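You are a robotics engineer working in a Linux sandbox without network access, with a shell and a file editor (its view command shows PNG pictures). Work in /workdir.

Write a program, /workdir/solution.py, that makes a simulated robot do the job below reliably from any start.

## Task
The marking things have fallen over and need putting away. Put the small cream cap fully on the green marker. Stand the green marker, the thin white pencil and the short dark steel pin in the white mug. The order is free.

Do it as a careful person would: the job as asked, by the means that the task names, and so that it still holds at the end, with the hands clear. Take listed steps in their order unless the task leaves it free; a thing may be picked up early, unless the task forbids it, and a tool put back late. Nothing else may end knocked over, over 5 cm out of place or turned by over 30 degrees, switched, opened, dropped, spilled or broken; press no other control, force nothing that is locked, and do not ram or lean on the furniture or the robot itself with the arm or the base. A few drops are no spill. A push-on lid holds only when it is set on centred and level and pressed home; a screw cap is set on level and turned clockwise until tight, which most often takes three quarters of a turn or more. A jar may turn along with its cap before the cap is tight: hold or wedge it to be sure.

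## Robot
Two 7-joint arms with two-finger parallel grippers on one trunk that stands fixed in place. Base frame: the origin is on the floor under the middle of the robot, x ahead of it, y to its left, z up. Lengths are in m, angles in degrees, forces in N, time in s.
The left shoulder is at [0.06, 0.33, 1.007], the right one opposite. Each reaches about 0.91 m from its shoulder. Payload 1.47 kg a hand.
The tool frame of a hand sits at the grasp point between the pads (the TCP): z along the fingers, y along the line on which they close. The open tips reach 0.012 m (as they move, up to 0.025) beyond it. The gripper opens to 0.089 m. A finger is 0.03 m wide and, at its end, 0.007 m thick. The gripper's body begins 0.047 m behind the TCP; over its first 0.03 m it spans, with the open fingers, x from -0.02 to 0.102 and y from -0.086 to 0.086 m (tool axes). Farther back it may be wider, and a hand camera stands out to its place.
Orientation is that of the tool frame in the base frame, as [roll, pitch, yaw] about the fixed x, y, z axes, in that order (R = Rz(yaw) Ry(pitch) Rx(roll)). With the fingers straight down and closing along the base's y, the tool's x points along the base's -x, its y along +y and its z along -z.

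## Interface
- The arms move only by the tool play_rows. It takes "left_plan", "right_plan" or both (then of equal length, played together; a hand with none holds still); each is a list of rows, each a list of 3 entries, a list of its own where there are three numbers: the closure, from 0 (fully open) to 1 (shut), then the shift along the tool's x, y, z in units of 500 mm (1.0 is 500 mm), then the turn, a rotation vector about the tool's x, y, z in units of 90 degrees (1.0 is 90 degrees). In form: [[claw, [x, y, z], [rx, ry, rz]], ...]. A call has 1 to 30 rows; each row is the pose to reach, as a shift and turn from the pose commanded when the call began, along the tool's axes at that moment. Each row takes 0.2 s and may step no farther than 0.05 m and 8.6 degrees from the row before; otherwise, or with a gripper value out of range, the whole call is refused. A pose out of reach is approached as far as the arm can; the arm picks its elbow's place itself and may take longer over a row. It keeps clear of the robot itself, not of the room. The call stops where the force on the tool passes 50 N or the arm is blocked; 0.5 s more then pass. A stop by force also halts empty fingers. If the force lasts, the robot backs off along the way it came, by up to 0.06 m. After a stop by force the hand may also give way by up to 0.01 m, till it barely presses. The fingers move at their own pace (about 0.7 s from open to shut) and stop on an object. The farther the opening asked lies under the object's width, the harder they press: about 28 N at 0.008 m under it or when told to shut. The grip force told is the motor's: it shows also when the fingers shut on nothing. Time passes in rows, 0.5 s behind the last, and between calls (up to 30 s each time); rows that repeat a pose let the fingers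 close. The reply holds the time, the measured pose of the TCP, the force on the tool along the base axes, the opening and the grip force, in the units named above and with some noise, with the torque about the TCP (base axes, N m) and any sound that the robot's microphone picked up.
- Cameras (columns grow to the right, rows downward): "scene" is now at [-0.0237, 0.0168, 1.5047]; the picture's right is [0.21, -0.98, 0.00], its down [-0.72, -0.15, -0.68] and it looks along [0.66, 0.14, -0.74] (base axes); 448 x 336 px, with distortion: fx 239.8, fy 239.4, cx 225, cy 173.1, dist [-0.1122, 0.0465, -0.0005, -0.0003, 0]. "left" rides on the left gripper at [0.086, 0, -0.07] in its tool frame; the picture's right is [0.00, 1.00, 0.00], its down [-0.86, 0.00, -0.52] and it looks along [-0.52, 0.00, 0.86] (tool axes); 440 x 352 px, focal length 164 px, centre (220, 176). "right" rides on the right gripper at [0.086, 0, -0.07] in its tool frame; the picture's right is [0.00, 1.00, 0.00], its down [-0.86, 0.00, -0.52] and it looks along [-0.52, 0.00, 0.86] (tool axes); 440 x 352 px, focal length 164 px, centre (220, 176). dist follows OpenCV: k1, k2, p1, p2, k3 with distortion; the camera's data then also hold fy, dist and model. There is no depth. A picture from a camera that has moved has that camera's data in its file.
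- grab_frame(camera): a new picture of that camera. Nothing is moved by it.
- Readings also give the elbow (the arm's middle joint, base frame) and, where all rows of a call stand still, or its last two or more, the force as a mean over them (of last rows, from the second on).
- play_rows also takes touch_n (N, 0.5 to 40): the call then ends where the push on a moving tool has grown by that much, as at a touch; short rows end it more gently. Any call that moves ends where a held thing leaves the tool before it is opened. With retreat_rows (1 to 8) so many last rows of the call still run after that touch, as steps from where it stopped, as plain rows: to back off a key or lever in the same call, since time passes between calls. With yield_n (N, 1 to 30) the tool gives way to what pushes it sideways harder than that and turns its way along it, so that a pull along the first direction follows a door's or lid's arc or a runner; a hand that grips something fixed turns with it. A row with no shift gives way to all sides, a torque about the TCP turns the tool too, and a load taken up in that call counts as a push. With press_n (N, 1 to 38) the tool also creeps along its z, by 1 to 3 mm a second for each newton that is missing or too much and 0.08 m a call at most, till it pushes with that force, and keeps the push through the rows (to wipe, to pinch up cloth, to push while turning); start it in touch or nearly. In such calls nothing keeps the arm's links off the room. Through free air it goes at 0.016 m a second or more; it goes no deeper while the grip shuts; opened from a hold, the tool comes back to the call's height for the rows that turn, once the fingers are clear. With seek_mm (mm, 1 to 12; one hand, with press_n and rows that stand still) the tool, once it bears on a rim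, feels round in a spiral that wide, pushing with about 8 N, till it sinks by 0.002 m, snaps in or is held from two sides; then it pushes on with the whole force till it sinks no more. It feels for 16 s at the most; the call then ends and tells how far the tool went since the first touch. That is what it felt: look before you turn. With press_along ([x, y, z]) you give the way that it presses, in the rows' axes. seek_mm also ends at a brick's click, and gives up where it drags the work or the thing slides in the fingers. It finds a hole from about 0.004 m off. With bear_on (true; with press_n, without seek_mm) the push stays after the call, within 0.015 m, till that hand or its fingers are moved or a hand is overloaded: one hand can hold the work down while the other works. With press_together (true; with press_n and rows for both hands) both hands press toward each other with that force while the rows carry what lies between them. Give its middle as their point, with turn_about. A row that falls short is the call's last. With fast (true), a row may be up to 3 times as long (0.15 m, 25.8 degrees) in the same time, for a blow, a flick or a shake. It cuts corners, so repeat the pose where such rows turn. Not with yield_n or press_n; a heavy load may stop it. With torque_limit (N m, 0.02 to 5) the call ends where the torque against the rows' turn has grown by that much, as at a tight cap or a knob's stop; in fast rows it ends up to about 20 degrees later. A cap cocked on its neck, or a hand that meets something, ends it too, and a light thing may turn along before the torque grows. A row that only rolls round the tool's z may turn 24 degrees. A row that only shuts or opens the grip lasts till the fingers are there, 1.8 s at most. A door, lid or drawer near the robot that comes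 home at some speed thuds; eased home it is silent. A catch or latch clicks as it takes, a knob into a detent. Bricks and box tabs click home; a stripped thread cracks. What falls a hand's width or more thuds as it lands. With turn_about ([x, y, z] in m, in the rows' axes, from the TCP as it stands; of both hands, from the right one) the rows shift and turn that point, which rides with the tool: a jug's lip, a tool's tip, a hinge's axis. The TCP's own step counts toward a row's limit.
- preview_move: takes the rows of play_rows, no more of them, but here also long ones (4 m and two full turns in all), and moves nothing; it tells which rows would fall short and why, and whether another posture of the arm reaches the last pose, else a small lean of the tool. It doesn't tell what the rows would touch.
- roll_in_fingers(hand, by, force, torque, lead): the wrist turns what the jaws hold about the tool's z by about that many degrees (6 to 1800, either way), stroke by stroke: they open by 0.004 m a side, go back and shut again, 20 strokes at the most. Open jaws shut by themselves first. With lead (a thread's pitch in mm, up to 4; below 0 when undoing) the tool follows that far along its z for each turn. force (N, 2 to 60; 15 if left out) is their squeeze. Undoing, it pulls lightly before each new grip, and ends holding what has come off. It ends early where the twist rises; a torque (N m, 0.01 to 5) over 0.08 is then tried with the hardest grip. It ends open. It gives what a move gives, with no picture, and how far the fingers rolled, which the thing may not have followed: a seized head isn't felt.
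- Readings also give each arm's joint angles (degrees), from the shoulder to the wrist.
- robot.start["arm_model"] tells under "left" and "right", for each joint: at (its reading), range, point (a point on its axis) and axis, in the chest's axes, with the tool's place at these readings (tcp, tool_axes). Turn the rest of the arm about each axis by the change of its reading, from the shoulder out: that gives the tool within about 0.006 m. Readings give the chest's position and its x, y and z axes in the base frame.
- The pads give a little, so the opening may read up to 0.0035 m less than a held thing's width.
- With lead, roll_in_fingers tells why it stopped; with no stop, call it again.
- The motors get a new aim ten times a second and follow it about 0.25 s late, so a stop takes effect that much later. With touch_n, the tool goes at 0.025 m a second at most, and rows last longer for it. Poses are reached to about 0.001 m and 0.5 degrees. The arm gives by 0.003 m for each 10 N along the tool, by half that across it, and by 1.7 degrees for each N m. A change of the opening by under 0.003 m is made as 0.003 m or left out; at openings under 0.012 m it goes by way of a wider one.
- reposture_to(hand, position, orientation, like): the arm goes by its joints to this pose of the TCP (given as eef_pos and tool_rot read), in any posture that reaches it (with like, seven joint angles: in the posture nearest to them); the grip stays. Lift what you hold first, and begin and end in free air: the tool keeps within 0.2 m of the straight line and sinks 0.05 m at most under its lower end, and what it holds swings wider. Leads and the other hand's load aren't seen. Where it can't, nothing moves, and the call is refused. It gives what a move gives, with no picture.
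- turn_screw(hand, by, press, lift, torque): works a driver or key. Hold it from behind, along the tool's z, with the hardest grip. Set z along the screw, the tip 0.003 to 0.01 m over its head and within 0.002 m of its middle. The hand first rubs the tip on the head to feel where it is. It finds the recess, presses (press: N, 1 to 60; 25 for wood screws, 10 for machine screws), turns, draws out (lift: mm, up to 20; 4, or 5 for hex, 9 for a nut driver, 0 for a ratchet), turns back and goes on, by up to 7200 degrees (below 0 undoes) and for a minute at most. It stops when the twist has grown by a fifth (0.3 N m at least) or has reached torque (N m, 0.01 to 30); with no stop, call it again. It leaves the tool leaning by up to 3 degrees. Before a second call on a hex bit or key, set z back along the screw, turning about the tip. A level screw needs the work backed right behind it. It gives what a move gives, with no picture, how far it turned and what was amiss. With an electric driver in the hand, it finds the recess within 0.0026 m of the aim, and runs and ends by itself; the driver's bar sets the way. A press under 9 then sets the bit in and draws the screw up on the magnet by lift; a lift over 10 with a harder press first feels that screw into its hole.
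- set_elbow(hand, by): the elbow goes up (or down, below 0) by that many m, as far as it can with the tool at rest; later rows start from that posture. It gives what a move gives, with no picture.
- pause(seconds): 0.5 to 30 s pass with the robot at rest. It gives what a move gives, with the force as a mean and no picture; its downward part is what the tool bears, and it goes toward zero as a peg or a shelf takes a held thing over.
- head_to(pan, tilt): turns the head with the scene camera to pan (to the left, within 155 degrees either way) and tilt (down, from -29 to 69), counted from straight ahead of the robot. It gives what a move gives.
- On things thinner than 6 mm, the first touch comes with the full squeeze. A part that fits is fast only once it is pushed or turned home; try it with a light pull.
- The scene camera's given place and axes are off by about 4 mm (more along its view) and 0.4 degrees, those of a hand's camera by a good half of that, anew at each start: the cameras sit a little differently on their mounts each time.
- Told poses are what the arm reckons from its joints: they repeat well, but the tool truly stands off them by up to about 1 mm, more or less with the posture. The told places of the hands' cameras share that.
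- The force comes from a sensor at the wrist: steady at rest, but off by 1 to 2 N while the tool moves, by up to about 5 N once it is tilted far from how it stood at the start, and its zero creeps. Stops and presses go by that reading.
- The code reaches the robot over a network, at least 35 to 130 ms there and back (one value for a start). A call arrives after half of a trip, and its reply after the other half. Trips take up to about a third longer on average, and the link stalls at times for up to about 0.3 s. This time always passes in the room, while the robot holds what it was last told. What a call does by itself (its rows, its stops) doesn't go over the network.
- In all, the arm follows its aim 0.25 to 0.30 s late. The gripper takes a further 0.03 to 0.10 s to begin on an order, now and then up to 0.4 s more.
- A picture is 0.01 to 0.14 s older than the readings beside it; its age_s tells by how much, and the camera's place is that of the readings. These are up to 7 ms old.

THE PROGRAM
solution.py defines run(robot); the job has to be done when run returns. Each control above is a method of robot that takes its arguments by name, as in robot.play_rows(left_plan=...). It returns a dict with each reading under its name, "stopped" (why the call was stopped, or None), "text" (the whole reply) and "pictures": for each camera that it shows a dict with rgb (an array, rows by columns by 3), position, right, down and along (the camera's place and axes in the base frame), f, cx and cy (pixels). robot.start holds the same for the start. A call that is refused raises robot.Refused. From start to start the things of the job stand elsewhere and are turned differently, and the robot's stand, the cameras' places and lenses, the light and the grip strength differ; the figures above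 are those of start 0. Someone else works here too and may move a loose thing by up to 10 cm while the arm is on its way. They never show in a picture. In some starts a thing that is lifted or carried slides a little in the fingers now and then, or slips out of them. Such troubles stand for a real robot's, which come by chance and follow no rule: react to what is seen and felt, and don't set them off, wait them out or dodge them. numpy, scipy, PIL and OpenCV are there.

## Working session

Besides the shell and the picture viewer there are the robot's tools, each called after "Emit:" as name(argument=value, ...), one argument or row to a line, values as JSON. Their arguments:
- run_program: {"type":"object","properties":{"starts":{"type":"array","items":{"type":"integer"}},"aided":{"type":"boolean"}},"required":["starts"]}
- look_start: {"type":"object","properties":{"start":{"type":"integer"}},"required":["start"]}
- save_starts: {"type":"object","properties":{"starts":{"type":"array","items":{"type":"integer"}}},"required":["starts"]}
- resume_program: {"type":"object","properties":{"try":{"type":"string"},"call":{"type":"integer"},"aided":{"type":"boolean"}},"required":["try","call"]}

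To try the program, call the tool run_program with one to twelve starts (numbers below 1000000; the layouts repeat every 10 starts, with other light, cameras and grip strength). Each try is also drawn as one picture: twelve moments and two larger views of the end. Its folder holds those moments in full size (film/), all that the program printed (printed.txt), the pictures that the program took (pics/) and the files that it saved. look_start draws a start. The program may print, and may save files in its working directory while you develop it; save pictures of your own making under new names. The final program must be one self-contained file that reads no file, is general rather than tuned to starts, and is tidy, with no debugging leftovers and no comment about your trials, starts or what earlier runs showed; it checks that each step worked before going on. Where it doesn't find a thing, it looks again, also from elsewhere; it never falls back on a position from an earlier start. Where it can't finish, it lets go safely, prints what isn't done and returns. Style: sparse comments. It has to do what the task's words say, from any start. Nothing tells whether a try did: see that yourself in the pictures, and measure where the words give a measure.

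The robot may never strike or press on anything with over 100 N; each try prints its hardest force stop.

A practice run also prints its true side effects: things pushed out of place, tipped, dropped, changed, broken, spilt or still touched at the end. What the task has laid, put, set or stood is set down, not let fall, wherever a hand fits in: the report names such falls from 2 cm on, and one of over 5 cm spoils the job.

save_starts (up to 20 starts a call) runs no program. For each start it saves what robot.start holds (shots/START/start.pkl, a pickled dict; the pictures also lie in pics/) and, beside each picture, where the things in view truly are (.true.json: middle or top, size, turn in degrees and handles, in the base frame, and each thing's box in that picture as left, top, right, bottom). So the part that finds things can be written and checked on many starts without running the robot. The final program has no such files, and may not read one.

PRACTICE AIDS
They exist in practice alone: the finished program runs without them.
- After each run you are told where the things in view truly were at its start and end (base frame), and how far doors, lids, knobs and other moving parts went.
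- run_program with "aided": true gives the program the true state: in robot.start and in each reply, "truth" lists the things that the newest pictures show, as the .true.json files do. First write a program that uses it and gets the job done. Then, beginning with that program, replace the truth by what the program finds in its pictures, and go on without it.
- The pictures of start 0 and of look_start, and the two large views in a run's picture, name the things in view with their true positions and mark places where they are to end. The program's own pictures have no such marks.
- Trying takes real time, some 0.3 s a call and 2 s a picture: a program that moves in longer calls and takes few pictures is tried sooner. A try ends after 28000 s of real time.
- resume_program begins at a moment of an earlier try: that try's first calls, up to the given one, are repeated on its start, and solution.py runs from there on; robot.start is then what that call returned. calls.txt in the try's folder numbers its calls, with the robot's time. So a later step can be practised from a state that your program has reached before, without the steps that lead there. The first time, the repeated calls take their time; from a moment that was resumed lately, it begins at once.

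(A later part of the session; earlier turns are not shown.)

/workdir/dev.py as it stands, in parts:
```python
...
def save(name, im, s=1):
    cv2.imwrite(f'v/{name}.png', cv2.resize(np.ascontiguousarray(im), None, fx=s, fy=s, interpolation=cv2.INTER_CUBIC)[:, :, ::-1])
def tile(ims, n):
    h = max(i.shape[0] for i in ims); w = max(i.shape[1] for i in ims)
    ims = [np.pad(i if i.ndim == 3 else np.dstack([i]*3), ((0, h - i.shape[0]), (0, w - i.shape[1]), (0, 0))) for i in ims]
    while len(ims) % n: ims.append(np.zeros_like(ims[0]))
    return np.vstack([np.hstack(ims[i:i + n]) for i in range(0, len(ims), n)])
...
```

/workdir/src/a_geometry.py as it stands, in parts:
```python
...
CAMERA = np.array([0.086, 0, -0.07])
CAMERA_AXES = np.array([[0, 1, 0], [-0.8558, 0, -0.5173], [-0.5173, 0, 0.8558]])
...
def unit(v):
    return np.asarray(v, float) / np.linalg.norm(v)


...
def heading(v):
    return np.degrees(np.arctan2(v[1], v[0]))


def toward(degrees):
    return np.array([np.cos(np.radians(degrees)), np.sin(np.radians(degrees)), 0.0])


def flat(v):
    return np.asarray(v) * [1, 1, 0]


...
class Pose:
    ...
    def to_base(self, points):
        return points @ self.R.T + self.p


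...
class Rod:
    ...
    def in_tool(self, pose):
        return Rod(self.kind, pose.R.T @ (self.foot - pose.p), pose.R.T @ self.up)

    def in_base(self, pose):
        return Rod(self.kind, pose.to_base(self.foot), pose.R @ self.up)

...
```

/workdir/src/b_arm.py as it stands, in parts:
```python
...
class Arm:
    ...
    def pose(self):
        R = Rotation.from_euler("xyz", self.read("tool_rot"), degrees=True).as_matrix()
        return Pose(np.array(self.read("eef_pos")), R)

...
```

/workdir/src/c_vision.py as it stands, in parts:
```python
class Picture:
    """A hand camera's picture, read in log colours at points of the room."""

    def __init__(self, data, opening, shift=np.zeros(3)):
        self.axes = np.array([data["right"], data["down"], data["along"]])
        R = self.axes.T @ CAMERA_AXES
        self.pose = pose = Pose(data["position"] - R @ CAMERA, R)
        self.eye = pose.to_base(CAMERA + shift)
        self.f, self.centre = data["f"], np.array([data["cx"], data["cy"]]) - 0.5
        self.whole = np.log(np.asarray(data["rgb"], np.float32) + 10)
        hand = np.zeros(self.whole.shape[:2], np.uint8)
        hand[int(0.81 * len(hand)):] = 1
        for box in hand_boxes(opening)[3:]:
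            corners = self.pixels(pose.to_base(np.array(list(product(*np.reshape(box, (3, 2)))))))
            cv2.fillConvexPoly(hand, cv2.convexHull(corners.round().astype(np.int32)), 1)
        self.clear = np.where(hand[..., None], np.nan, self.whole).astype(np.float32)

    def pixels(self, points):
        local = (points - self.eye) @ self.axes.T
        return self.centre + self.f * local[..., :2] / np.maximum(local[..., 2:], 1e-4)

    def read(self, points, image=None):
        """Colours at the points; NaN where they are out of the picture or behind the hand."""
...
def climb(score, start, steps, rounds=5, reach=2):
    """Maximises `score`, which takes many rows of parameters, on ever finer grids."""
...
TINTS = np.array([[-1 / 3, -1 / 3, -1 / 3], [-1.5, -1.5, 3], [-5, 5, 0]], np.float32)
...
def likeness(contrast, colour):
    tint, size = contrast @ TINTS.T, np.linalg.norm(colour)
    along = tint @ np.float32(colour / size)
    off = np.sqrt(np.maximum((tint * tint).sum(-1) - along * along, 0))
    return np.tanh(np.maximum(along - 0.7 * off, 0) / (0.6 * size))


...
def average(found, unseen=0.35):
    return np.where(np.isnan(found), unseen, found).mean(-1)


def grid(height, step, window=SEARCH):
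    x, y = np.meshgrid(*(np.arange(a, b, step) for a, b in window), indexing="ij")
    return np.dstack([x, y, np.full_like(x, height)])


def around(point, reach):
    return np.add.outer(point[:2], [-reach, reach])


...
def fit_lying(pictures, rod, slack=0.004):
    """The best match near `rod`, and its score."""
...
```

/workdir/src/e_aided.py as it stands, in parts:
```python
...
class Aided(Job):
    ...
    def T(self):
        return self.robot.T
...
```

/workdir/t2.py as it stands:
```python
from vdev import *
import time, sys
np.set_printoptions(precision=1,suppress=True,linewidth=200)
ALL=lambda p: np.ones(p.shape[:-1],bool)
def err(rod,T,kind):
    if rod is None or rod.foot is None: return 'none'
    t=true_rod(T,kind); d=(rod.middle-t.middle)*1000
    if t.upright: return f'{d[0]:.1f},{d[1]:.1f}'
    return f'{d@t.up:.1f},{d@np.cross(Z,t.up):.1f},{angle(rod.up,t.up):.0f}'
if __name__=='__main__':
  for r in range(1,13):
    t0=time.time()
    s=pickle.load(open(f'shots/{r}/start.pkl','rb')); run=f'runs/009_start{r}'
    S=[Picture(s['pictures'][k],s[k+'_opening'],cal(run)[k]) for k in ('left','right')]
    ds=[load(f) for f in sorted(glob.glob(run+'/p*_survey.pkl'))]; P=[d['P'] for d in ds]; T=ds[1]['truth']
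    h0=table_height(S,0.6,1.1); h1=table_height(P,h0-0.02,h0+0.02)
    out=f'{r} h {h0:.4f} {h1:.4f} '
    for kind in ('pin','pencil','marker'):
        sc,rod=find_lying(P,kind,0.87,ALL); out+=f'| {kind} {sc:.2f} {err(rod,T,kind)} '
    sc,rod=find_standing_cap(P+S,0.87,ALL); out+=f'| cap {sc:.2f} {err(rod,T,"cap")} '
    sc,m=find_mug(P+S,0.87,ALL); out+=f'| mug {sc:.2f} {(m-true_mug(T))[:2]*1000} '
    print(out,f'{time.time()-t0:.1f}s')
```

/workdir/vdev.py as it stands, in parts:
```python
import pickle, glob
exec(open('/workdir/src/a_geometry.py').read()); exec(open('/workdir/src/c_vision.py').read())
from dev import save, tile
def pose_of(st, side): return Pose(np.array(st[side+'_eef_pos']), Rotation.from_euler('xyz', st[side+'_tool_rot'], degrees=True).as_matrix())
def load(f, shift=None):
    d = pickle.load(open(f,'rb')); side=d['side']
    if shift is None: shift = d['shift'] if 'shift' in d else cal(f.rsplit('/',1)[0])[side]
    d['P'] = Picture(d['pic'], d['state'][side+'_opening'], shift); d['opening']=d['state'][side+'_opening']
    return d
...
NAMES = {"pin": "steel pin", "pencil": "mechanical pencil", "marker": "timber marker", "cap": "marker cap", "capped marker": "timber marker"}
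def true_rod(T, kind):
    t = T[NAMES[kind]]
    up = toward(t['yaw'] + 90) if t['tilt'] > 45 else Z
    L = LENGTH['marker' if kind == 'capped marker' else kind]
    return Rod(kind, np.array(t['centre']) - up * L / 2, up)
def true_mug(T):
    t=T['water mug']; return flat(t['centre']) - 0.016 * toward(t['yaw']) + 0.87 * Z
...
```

```bash
cd /workdir && cat > t3.py <<'E'
from t2 import *
import collections
E=collections.defaultdict(list)
for r in range(1,13):
    run=f'runs/009_start{r}'
    for f in sorted(glob.glob(run+'/p*.pkl')):
        tag=f.split('/')[-1][4:-4]; d=load(f); P=[d['P']]; T=d['truth']; tp=pose_of(d['state'],d['side'])
        if tag.startswith(('inspect','confirm')) and tag[8:]!='cap':
            kind=tag[8:]; t=true_rod(T,kind)
            if abs(T[NAMES[kind]]['centre'][2]-0.875)>0.002: continue
            sc,rod=fit_lying(P,t,0.008)
            if sc<0.6: continue
            R=P[0].pose.R
            e1=R.T@(rod.middle-t.middle); e2=R.T@(rod.in_tool(P[0].pose).in_base(tp).middle-t.middle)
            E[tag,d['side'],round(t.up@R[:,0]),round(R[0,0])].append(np.r_[e1[:2],e2]*1000)
for k in sorted(E): print(k,len(E[k]),'cam',np.mean(E[k],0)[:2],np.std(E[k],0)[:2],'tcp',np.mean(E[k],0)[2:],np.std(E[k],0)[2:])
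E
python t3.py; grep -h "in hand" runs/009_start7/printed.txt | head -5; python - <<'E'
import pickle,glob
for f in sorted(glob.glob('/workdir/runs/009_start7/p*_pin.pkl')):
    d=pickle.load(open(f,'rb')); print(f[-22:],d['truth']['steel pin'])
E
```

```text
('confirm_marker', 'left', 1, 1) 10 cam [-2.3 -0.5] [0.9 0.6] tcp [-2.1 -0.7  0.1] [0.6 0.4 0.4]
('confirm_pencil', 'left', 1, 1) 6 cam [ 0.9 -0.5] [0.8 0.5] tcp [ 1.1 -0.5  0.1] [0.4 0.2 0.2]
('confirm_pencil', 'right', -1, -1) 4 cam [-5.6  0.5] [1.8 0.4] tcp [-5.1  0.3  1.8] [1.1 0.7 0.5]
('confirm_pencil', 'right', 1, 1) 3 cam [ 0.3 -0.6] [0.4 0.7] tcp [ 0.4 -0.2  1.7] [0.3 0.3 0.5]
('confirm_pin', 'left', -1, -1) 10 cam [-0.3 -0.7] [0.5 0.7] tcp [ 0.  -0.3  0. ] [0.5 0.5 0.3]
('confirm_pin', 'left', 1, -1) 5 cam [-2.  -0.6] [2.1 1.7] tcp [-1.6 -0.7  0.1] [2.1 1.9 0.2]
('confirm_pin', 'right', -1, -1) 1 cam [ 0.2 -1.1] [0. 0.] tcp [0.4 0.2 1.2] [0. 0. 0.]
('confirm_pin', 'right', 1, 1) 1 cam [-5.5 -1.5] [0. 0.] tcp [-4.9 -0.3  1.5] [0. 0. 0.]
('inspect_marker', 'left', 1, 1) 12 cam [-1.5 -0.4] [1.  0.7] tcp [-1.4 -0.8  0.2] [0.7 0.7 0.3]
('inspect_pencil', 'left', 1, 1) 6 cam [ 0.1 -0.2] [0.8 0.9] tcp [ 0.2 -0.4  0.3] [0.9 0.7 0.3]
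('inspect_pencil', 'right', -1, -1) 4 cam [-3.2  0.4] [1.3 0.5] tcp [-2.4  0.2  1.6] [0.4 0.4 0.3]
('inspect_pencil', 'right', 1, 1) 3 cam [-0.3 -0.8] [0.6 0.8] tcp [ 0.3 -0.1  1.2] [1.1 0.6 0.3]
('inspect_pin', 'left', -1, -1) 11 cam [-1.6 -0.2] [1.  0.6] tcp [-1.3  0.1 -0. ] [0.8 0.4 0.4]
('inspect_pin', 'left', 1, -1) 4 cam [-1.1  0. ] [1.6 0.2] tcp [-0.5 -0.5  0. ] [1.5 0.4 0.5]
('inspect_pin', 'right', -1, -1) 1 cam [ 0.  -0.9] [0. 0.] tcp [-0.   0.2  1.2] [0. 0. 0.]
('inspect_pin', 'right', 1, 1) 1 cam [-1.3 -2. ] [0. 0.] tcp [-0.3 -0.8  2.1] [0. 0. 0.]
  [28] in hand steel pin left [-43.6   0.2  21.1] tilt 90 expected 90 op 0.0099
  [32] in hand steel pin left [ 66.2   1.9 182.8] tilt 90 expected 90 op 0.0
  [44] in hand steel pin left [-42.    0.2  43.3] tilt 90 expected 90 op 0.0
  [56] in hand steel pin left [-42.7   0.9  12.1] tilt 90 expected 90 op 0.0099
  [60] in hand steel pin left [-42.4  -0.9  15.1] tilt 144 expected 37 op 0.0096
t7/p03_inspect_pin.pkl {'name': 'steel pin', 'centre': [0.548, -0.06, 0.875], 'size': [0.01, 0.01, 0.095], 'yaw': -90.0, 'tilt': 90, 'foot_top_z': [0.869, 0.881]}
t7/p04_confirm_pin.pkl {'name': 'steel pin', 'centre': [0.518, 0.01, 0.875], 'size': [0.01, 0.01, 0.095], 'yaw': 101.0, 'tilt': 90, 'foot_top_z': [0.869, 0.882]}
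t7/p05_inspect_pin.pkl {'name': 'steel pin', 'centre': [0.518, 0.01, 0.875], 'size': [0.01, 0.01, 0.095], 'yaw': 101.0, 'tilt': 90, 'foot_top_z': [0.869, 0.882]}
t7/p06_confirm_pin.pkl {'name': 'steel pin', 'centre': [0.518, 0.01, 0.875], 'size': [0.01, 0.01, 0.095], 'yaw': 101.0, 'tilt': 90, 'foot_top_z': [0.869, 0.882]}
t7/p08_inspect_pin.pkl {'name': 'steel pin', 'centre': [0.41, -0.009, 0.875], 'size': [0.01, 0.01, 0.095], 'yaw': 101.0, 'tilt': 90, 'foot_top_z': [0.868, 0.883]}
t7/p09_confirm_pin.pkl {'name': 'steel pin', 'centre': [0.41, -0.009, 0.875], 'size': [0.01, 0.01, 0.095], 'yaw': 101.0, 'tilt': 90, 'foot_top_z': [0.868, 0.883]}
t7/p10_inspect_pin.pkl {'name': 'steel pin', 'centre': [0.409, -0.009, 0.875], 'size': [0.01, 0.01, 0.095], 'yaw': 101.0, 'tilt': 90, 'foot_top_z': [0.868, 0.882]}
t7/p11_confirm_pin.pkl {'name': 'steel pin', 'centre': [0.409, -0.009, 0.875], 'size': [0.01, 0.01, 0.095], 'yaw': 101.0, 'tilt': 90, 'foot_top_z': [0.868, 0.882]}
```

```bash
cd /workdir && python - <<'E'
s=open('src/c_vision.py').read()
s=s.replace('''    def __init__(self, data, opening, shift=np.zeros(3)):
        self.axes = np.array([data["right"], data["down"], data["along"]])
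        R = self.axes.T @ CAMERA_AXES
        self.pose = pose = Pose(data["position"] - R @ CAMERA, R)
        self.eye = pose.to_base(CAMERA + shift)
''','''    def __init__(self, data, pose, opening, shift=np.zeros(3)):
        self.pose, self.eye, self.axes = pose, pose.to_base(CAMERA + shift), CAMERA_AXES @ pose.R.T
''')
open('src/c_vision.py','w').write(s)
s=open('vdev.py').read()
s=s.replace("Picture(d['pic'], ","Picture(d['pic'], pose_of(d['state'], side), ")
open('vdev.py','w').write(s)
s=open('t2.py').read()
s=s.replace("Picture(s['pictures'][k],","Picture(s['pictures'][k],pose_of(s,k),")
open('t2.py','w').write(s)
E
cat > t4.py <<'E'
from t2 import *
np.set_printoptions(precision=2,suppress=True,linewidth=200)
D=[]
for r in range(1,13):
    run=f'runs/009_start{r}'
    for f in sorted(glob.glob(run+'/p*.pkl')):
        tag=f.split('/')[-1][4:-4]
        if tag in('watch','final'):
            d=load(f); D.append((d['P'],true_mug(d['truth'])))
D=D[::2]
# radial profile by sector (near, side, far)
rs=np.arange(0.030,0.054,0.001)
for name,angs in (('near',[160,180,200]),('side',[80,100,260,280]),('far',[-20,0,20])):
    V=[]
    for P,m in D:
        h=heading(m-P.eye)
        pts=m+0.079*Z+rs[:,None,None]*np.array([toward(h+a) for a in angs])
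        V.append(np.nanmean(P.read(pts)@TINTS.T,1))
    print(name); print((np.nanmean(V,0)-np.nanmean(V,0)[3]).T)
E
python t4.py
```

```text
near
[[-0.02 -0.01 -0.01  0.    0.01  0.02  0.03  0.03  0.02  0.01  0.04  0.09  0.14  0.18  0.13  0.05 -0.06 -0.16 -0.29 -0.38 -0.41 -0.42 -0.41 -0.41]
 [-0.01 -0.01 -0.01  0.    0.02  0.04  0.08  0.13  0.19  0.24  0.27  0.27  0.22  0.13  0.04 -0.05 -0.14 -0.22 -0.29 -0.35 -0.39 -0.41 -0.43 -0.43]
 [ 0.01  0.01  0.    0.    0.    0.    0.01  0.02  0.03  0.04  0.04  0.03  0.   -0.04 -0.09 -0.13 -0.16 -0.19 -0.21 -0.22 -0.23 -0.23 -0.24 -0.24]]
side
[[ 0.01  0.01  0.01  0.   -0.02 -0.05 -0.1  -0.17 -0.29 -0.37 -0.36 -0.21 -0.03  0.04  0.03 -0.03 -0.09 -0.1  -0.1  -0.1  -0.09 -0.08 -0.07 -0.06]
 [-0.02 -0.01 -0.01  0.    0.01  0.02  0.04  0.07  0.1   0.13  0.14  0.14  0.09  0.03 -0.04 -0.09 -0.15 -0.21 -0.26 -0.29 -0.3  -0.31 -0.31 -0.31]
 [-0.01 -0.   -0.    0.    0.    0.    0.01  0.01  0.01  0.02  0.02  0.   -0.03 -0.06 -0.08 -0.09 -0.1  -0.12 -0.13 -0.13 -0.14 -0.14 -0.14 -0.14]]
far
[[ 0.13  0.1   0.05  0.   -0.05 -0.09 -0.09 -0.07 -0.02  0.04  0.11  0.18  0.24  0.3   0.32  0.32  0.29  0.25  0.22  0.22  0.22  0.22  0.23  0.25]
 [-0.03 -0.02 -0.01  0.    0.01  0.02  0.04  0.05  0.06  0.06  0.06  0.04  0.01 -0.02 -0.05 -0.08 -0.11 -0.13 -0.16 -0.18 -0.21 -0.23 -0.26 -0.29]
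 [-0.01 -0.01 -0.    0.    0.    0.01  0.01  0.01  0.02  0.02  0.02  0.02  0.01 -0.01 -0.02 -0.03 -0.05 -0.06 -0.07 -0.07 -0.08 -0.09 -0.1  -0.11]]
```

```bash
cd /workdir && cat > t4.py <<'E'
from t2 import *
np.set_printoptions(precision=2,suppress=True,linewidth=200)
D=[]
for r in range(1,13):
    run=f'runs/009_start{r}'
    for f in sorted(glob.glob(run+'/p*.pkl')):
        tag=f.split('/')[-1][4:-4]
        if tag in('watch','final'):
            d=load(f); D.append((d['P'],true_mug(d['truth'])))
D=D[::3]
ring = np.array([toward(a) for a in range(0, 360, 10)])
def mk(R,H,din,dout,col,os,body):
    def score(P,c):
        rim=c[:,None]+H*Z
        px=np.linalg.norm(c-P.eye,axis=1)[:,None,None]/P.f
        pts=rim+R*ring; sight=pts-P.eye; ac=np.cross(np.cross(Z,ring),sight); ac/=np.linalg.norm(ac,axis=-1,keepdims=True); ac*=np.sign((ac*ring).sum(-1,keepdims=True))
        mid=P.read(pts); a=likeness(mid-P.read(pts-ac*(din+px)),col); b=likeness(mid-P.read(pts+ac*(dout+px)),col)
        e=np.minimum(a,b)+os*np.abs(a-b)
        s=average(e,0.2)
        if body:
            # near wall warmer than the inside
            v=flat(c-P.eye); v/=np.linalg.norm(v,axis=1,keepdims=True); w=np.cross(Z,v)
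            angs=np.radians([-50,-25,0,25,50]); dirs=-v[:,None]*np.cos(angs)[:,None]+w[:,None]*np.sin(angs)[:,None]
            wall=P.read(c[:,None]+0.041*dirs+0.05*Z); ins=P.read(rim+0.028*dirs)
            s=s*(0.3+0.7*average(np.clip(((ins-wall)@TINTS[1])/0.3,0,1),0.5))
        return s
    return score
def ev(*a):
    sc=mk(*a); T=[];F=[];E=[]
    for P,m in D:
        g=grid(0.87,0.003,around(m,0.16)); s=sc(P,g.reshape(-1,3)).reshape(g.shape[:2])
        far=np.linalg.norm(g-m,axis=-1)>0.02
        p,t=climb(lambda c:sc(P,c),m,[0.002,0.002,0],4); v=unit(flat(m-P.eye))
        T.append(t);F.append(s[far].max());E.append([(p-m)@v*1000,(p-m)@np.cross(Z,v)*1000])
    T=np.array(T);F=np.array(F)
    print(a,'true',T.min().round(2),T.mean().round(2),'false',F.max().round(2),F.mean().round(2),'margin',(T-F).min().round(2),'err',np.mean(E,0),np.std(E,0),flush=True)
ev(0.0415,0.079,0.0027,0.0027,RIM,0.5,0)
ev(0.0425,0.079,0.002,0.003,RIM,0.5,0)
ev(0.0425,0.079,0.002,0.003,(0.25,0.15,0.02),0.3,0)
ev(0.0425,0.079,0.002,0.003,(0.25,0.15,0.02),0.3,1)
ev(0.0425,0.079,0.002,0.003,(0.25,0.08,0.0),0.3,1)
ev(0.042,0.079,0.002,0.004,(0.2,0.2,0.05),0.3,1)
ev(0.043,0.079,0.0025,0.003,(0.3,0.1,0.0),0.5,1)
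E
python t4.py
```

```text
(0.0415, 0.079, 0.0027, 0.0027, (0.45, 0.25, 0.03), 0.5, 0) true 0.18 0.46 false 0.41 0.3 margin -0.15 err [0.13 0.58] [2.51 1.47]
(0.0425, 0.079, 0.002, 0.003, (0.45, 0.25, 0.03), 0.5, 0) true 0.19 0.55 false 0.42 0.3 margin -0.11 err [0.16 0.42] [2.43 1.14]
(0.0425, 0.079, 0.002, 0.003, (0.25, 0.15, 0.02), 0.3, 0) true 0.17 0.51 false 0.41 0.27 margin -0.07 err [0.21 0.35] [2.33 1.22]
(0.0425, 0.079, 0.002, 0.003, (0.25, 0.15, 0.02), 0.3, 1) true 0.1 0.43 false 0.24 0.18 margin -0.06 err [-0.14  0.55] [2.36 1.35]
(0.0425, 0.079, 0.002, 0.003, (0.25, 0.08, 0.0), 0.3, 1) true 0.11 0.47 false 0.29 0.23 margin -0.07 err [-0.3   0.58] [2.33 1.3 ]
(0.042, 0.079, 0.002, 0.004, (0.2, 0.2, 0.05), 0.3, 1) true 0.09 0.4 false 0.19 0.15 margin -0.06 err [0.29 0.69] [2.65 1.44]
(0.043, 0.079, 0.0025, 0.003, (0.3, 0.1, 0.0), 0.5, 1) true 0.13 0.54 false 0.36 0.3 margin -0.12 err [-0.07  0.49] [2.18 1.57]
```

```bash
cd /workdir && sed -i '/^ev(/d; s/^D=D\[::3\]//' t4.py && cat >> t4.py <<'E'
sc=mk(0.0425,0.079,0.002,0.003,(0.25,0.15,0.02),0.3,1)
S=[climb(lambda c:sc(P,c),m,[0.002,0.002,0],4)[1] for P,m in D]
print(np.sort(S)[:30])
ims=[]
for k in np.argsort(S)[[0,2,4,6,8,10,13,16]]:
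    P,m=D[k]; im=rgb(P.whole)
    for u,v in P.pixels(m+0.079*Z+0.05*ring[::3]): cv2.circle(im,(int(u),int(v)),1,(255,0,0),-1)
    cv2.putText(im,f'{S[k]:.2f} d={np.linalg.norm(m+0.08*Z-P.eye):.2f}',(5,340),0,0.5,(255,0,0),1); ims.append(im)
save('a',tile(ims,4))
E
python t4.py
```

```text
[0.07 0.1  0.26 0.26 0.26 0.26 0.27 0.28 0.29 0.3  0.3  0.31 0.31 0.32 0.32 0.33 0.34 0.34 0.34 0.35 0.35 0.35 0.36 0.36 0.36 0.36 0.36 0.37 0.37 0.37]
```

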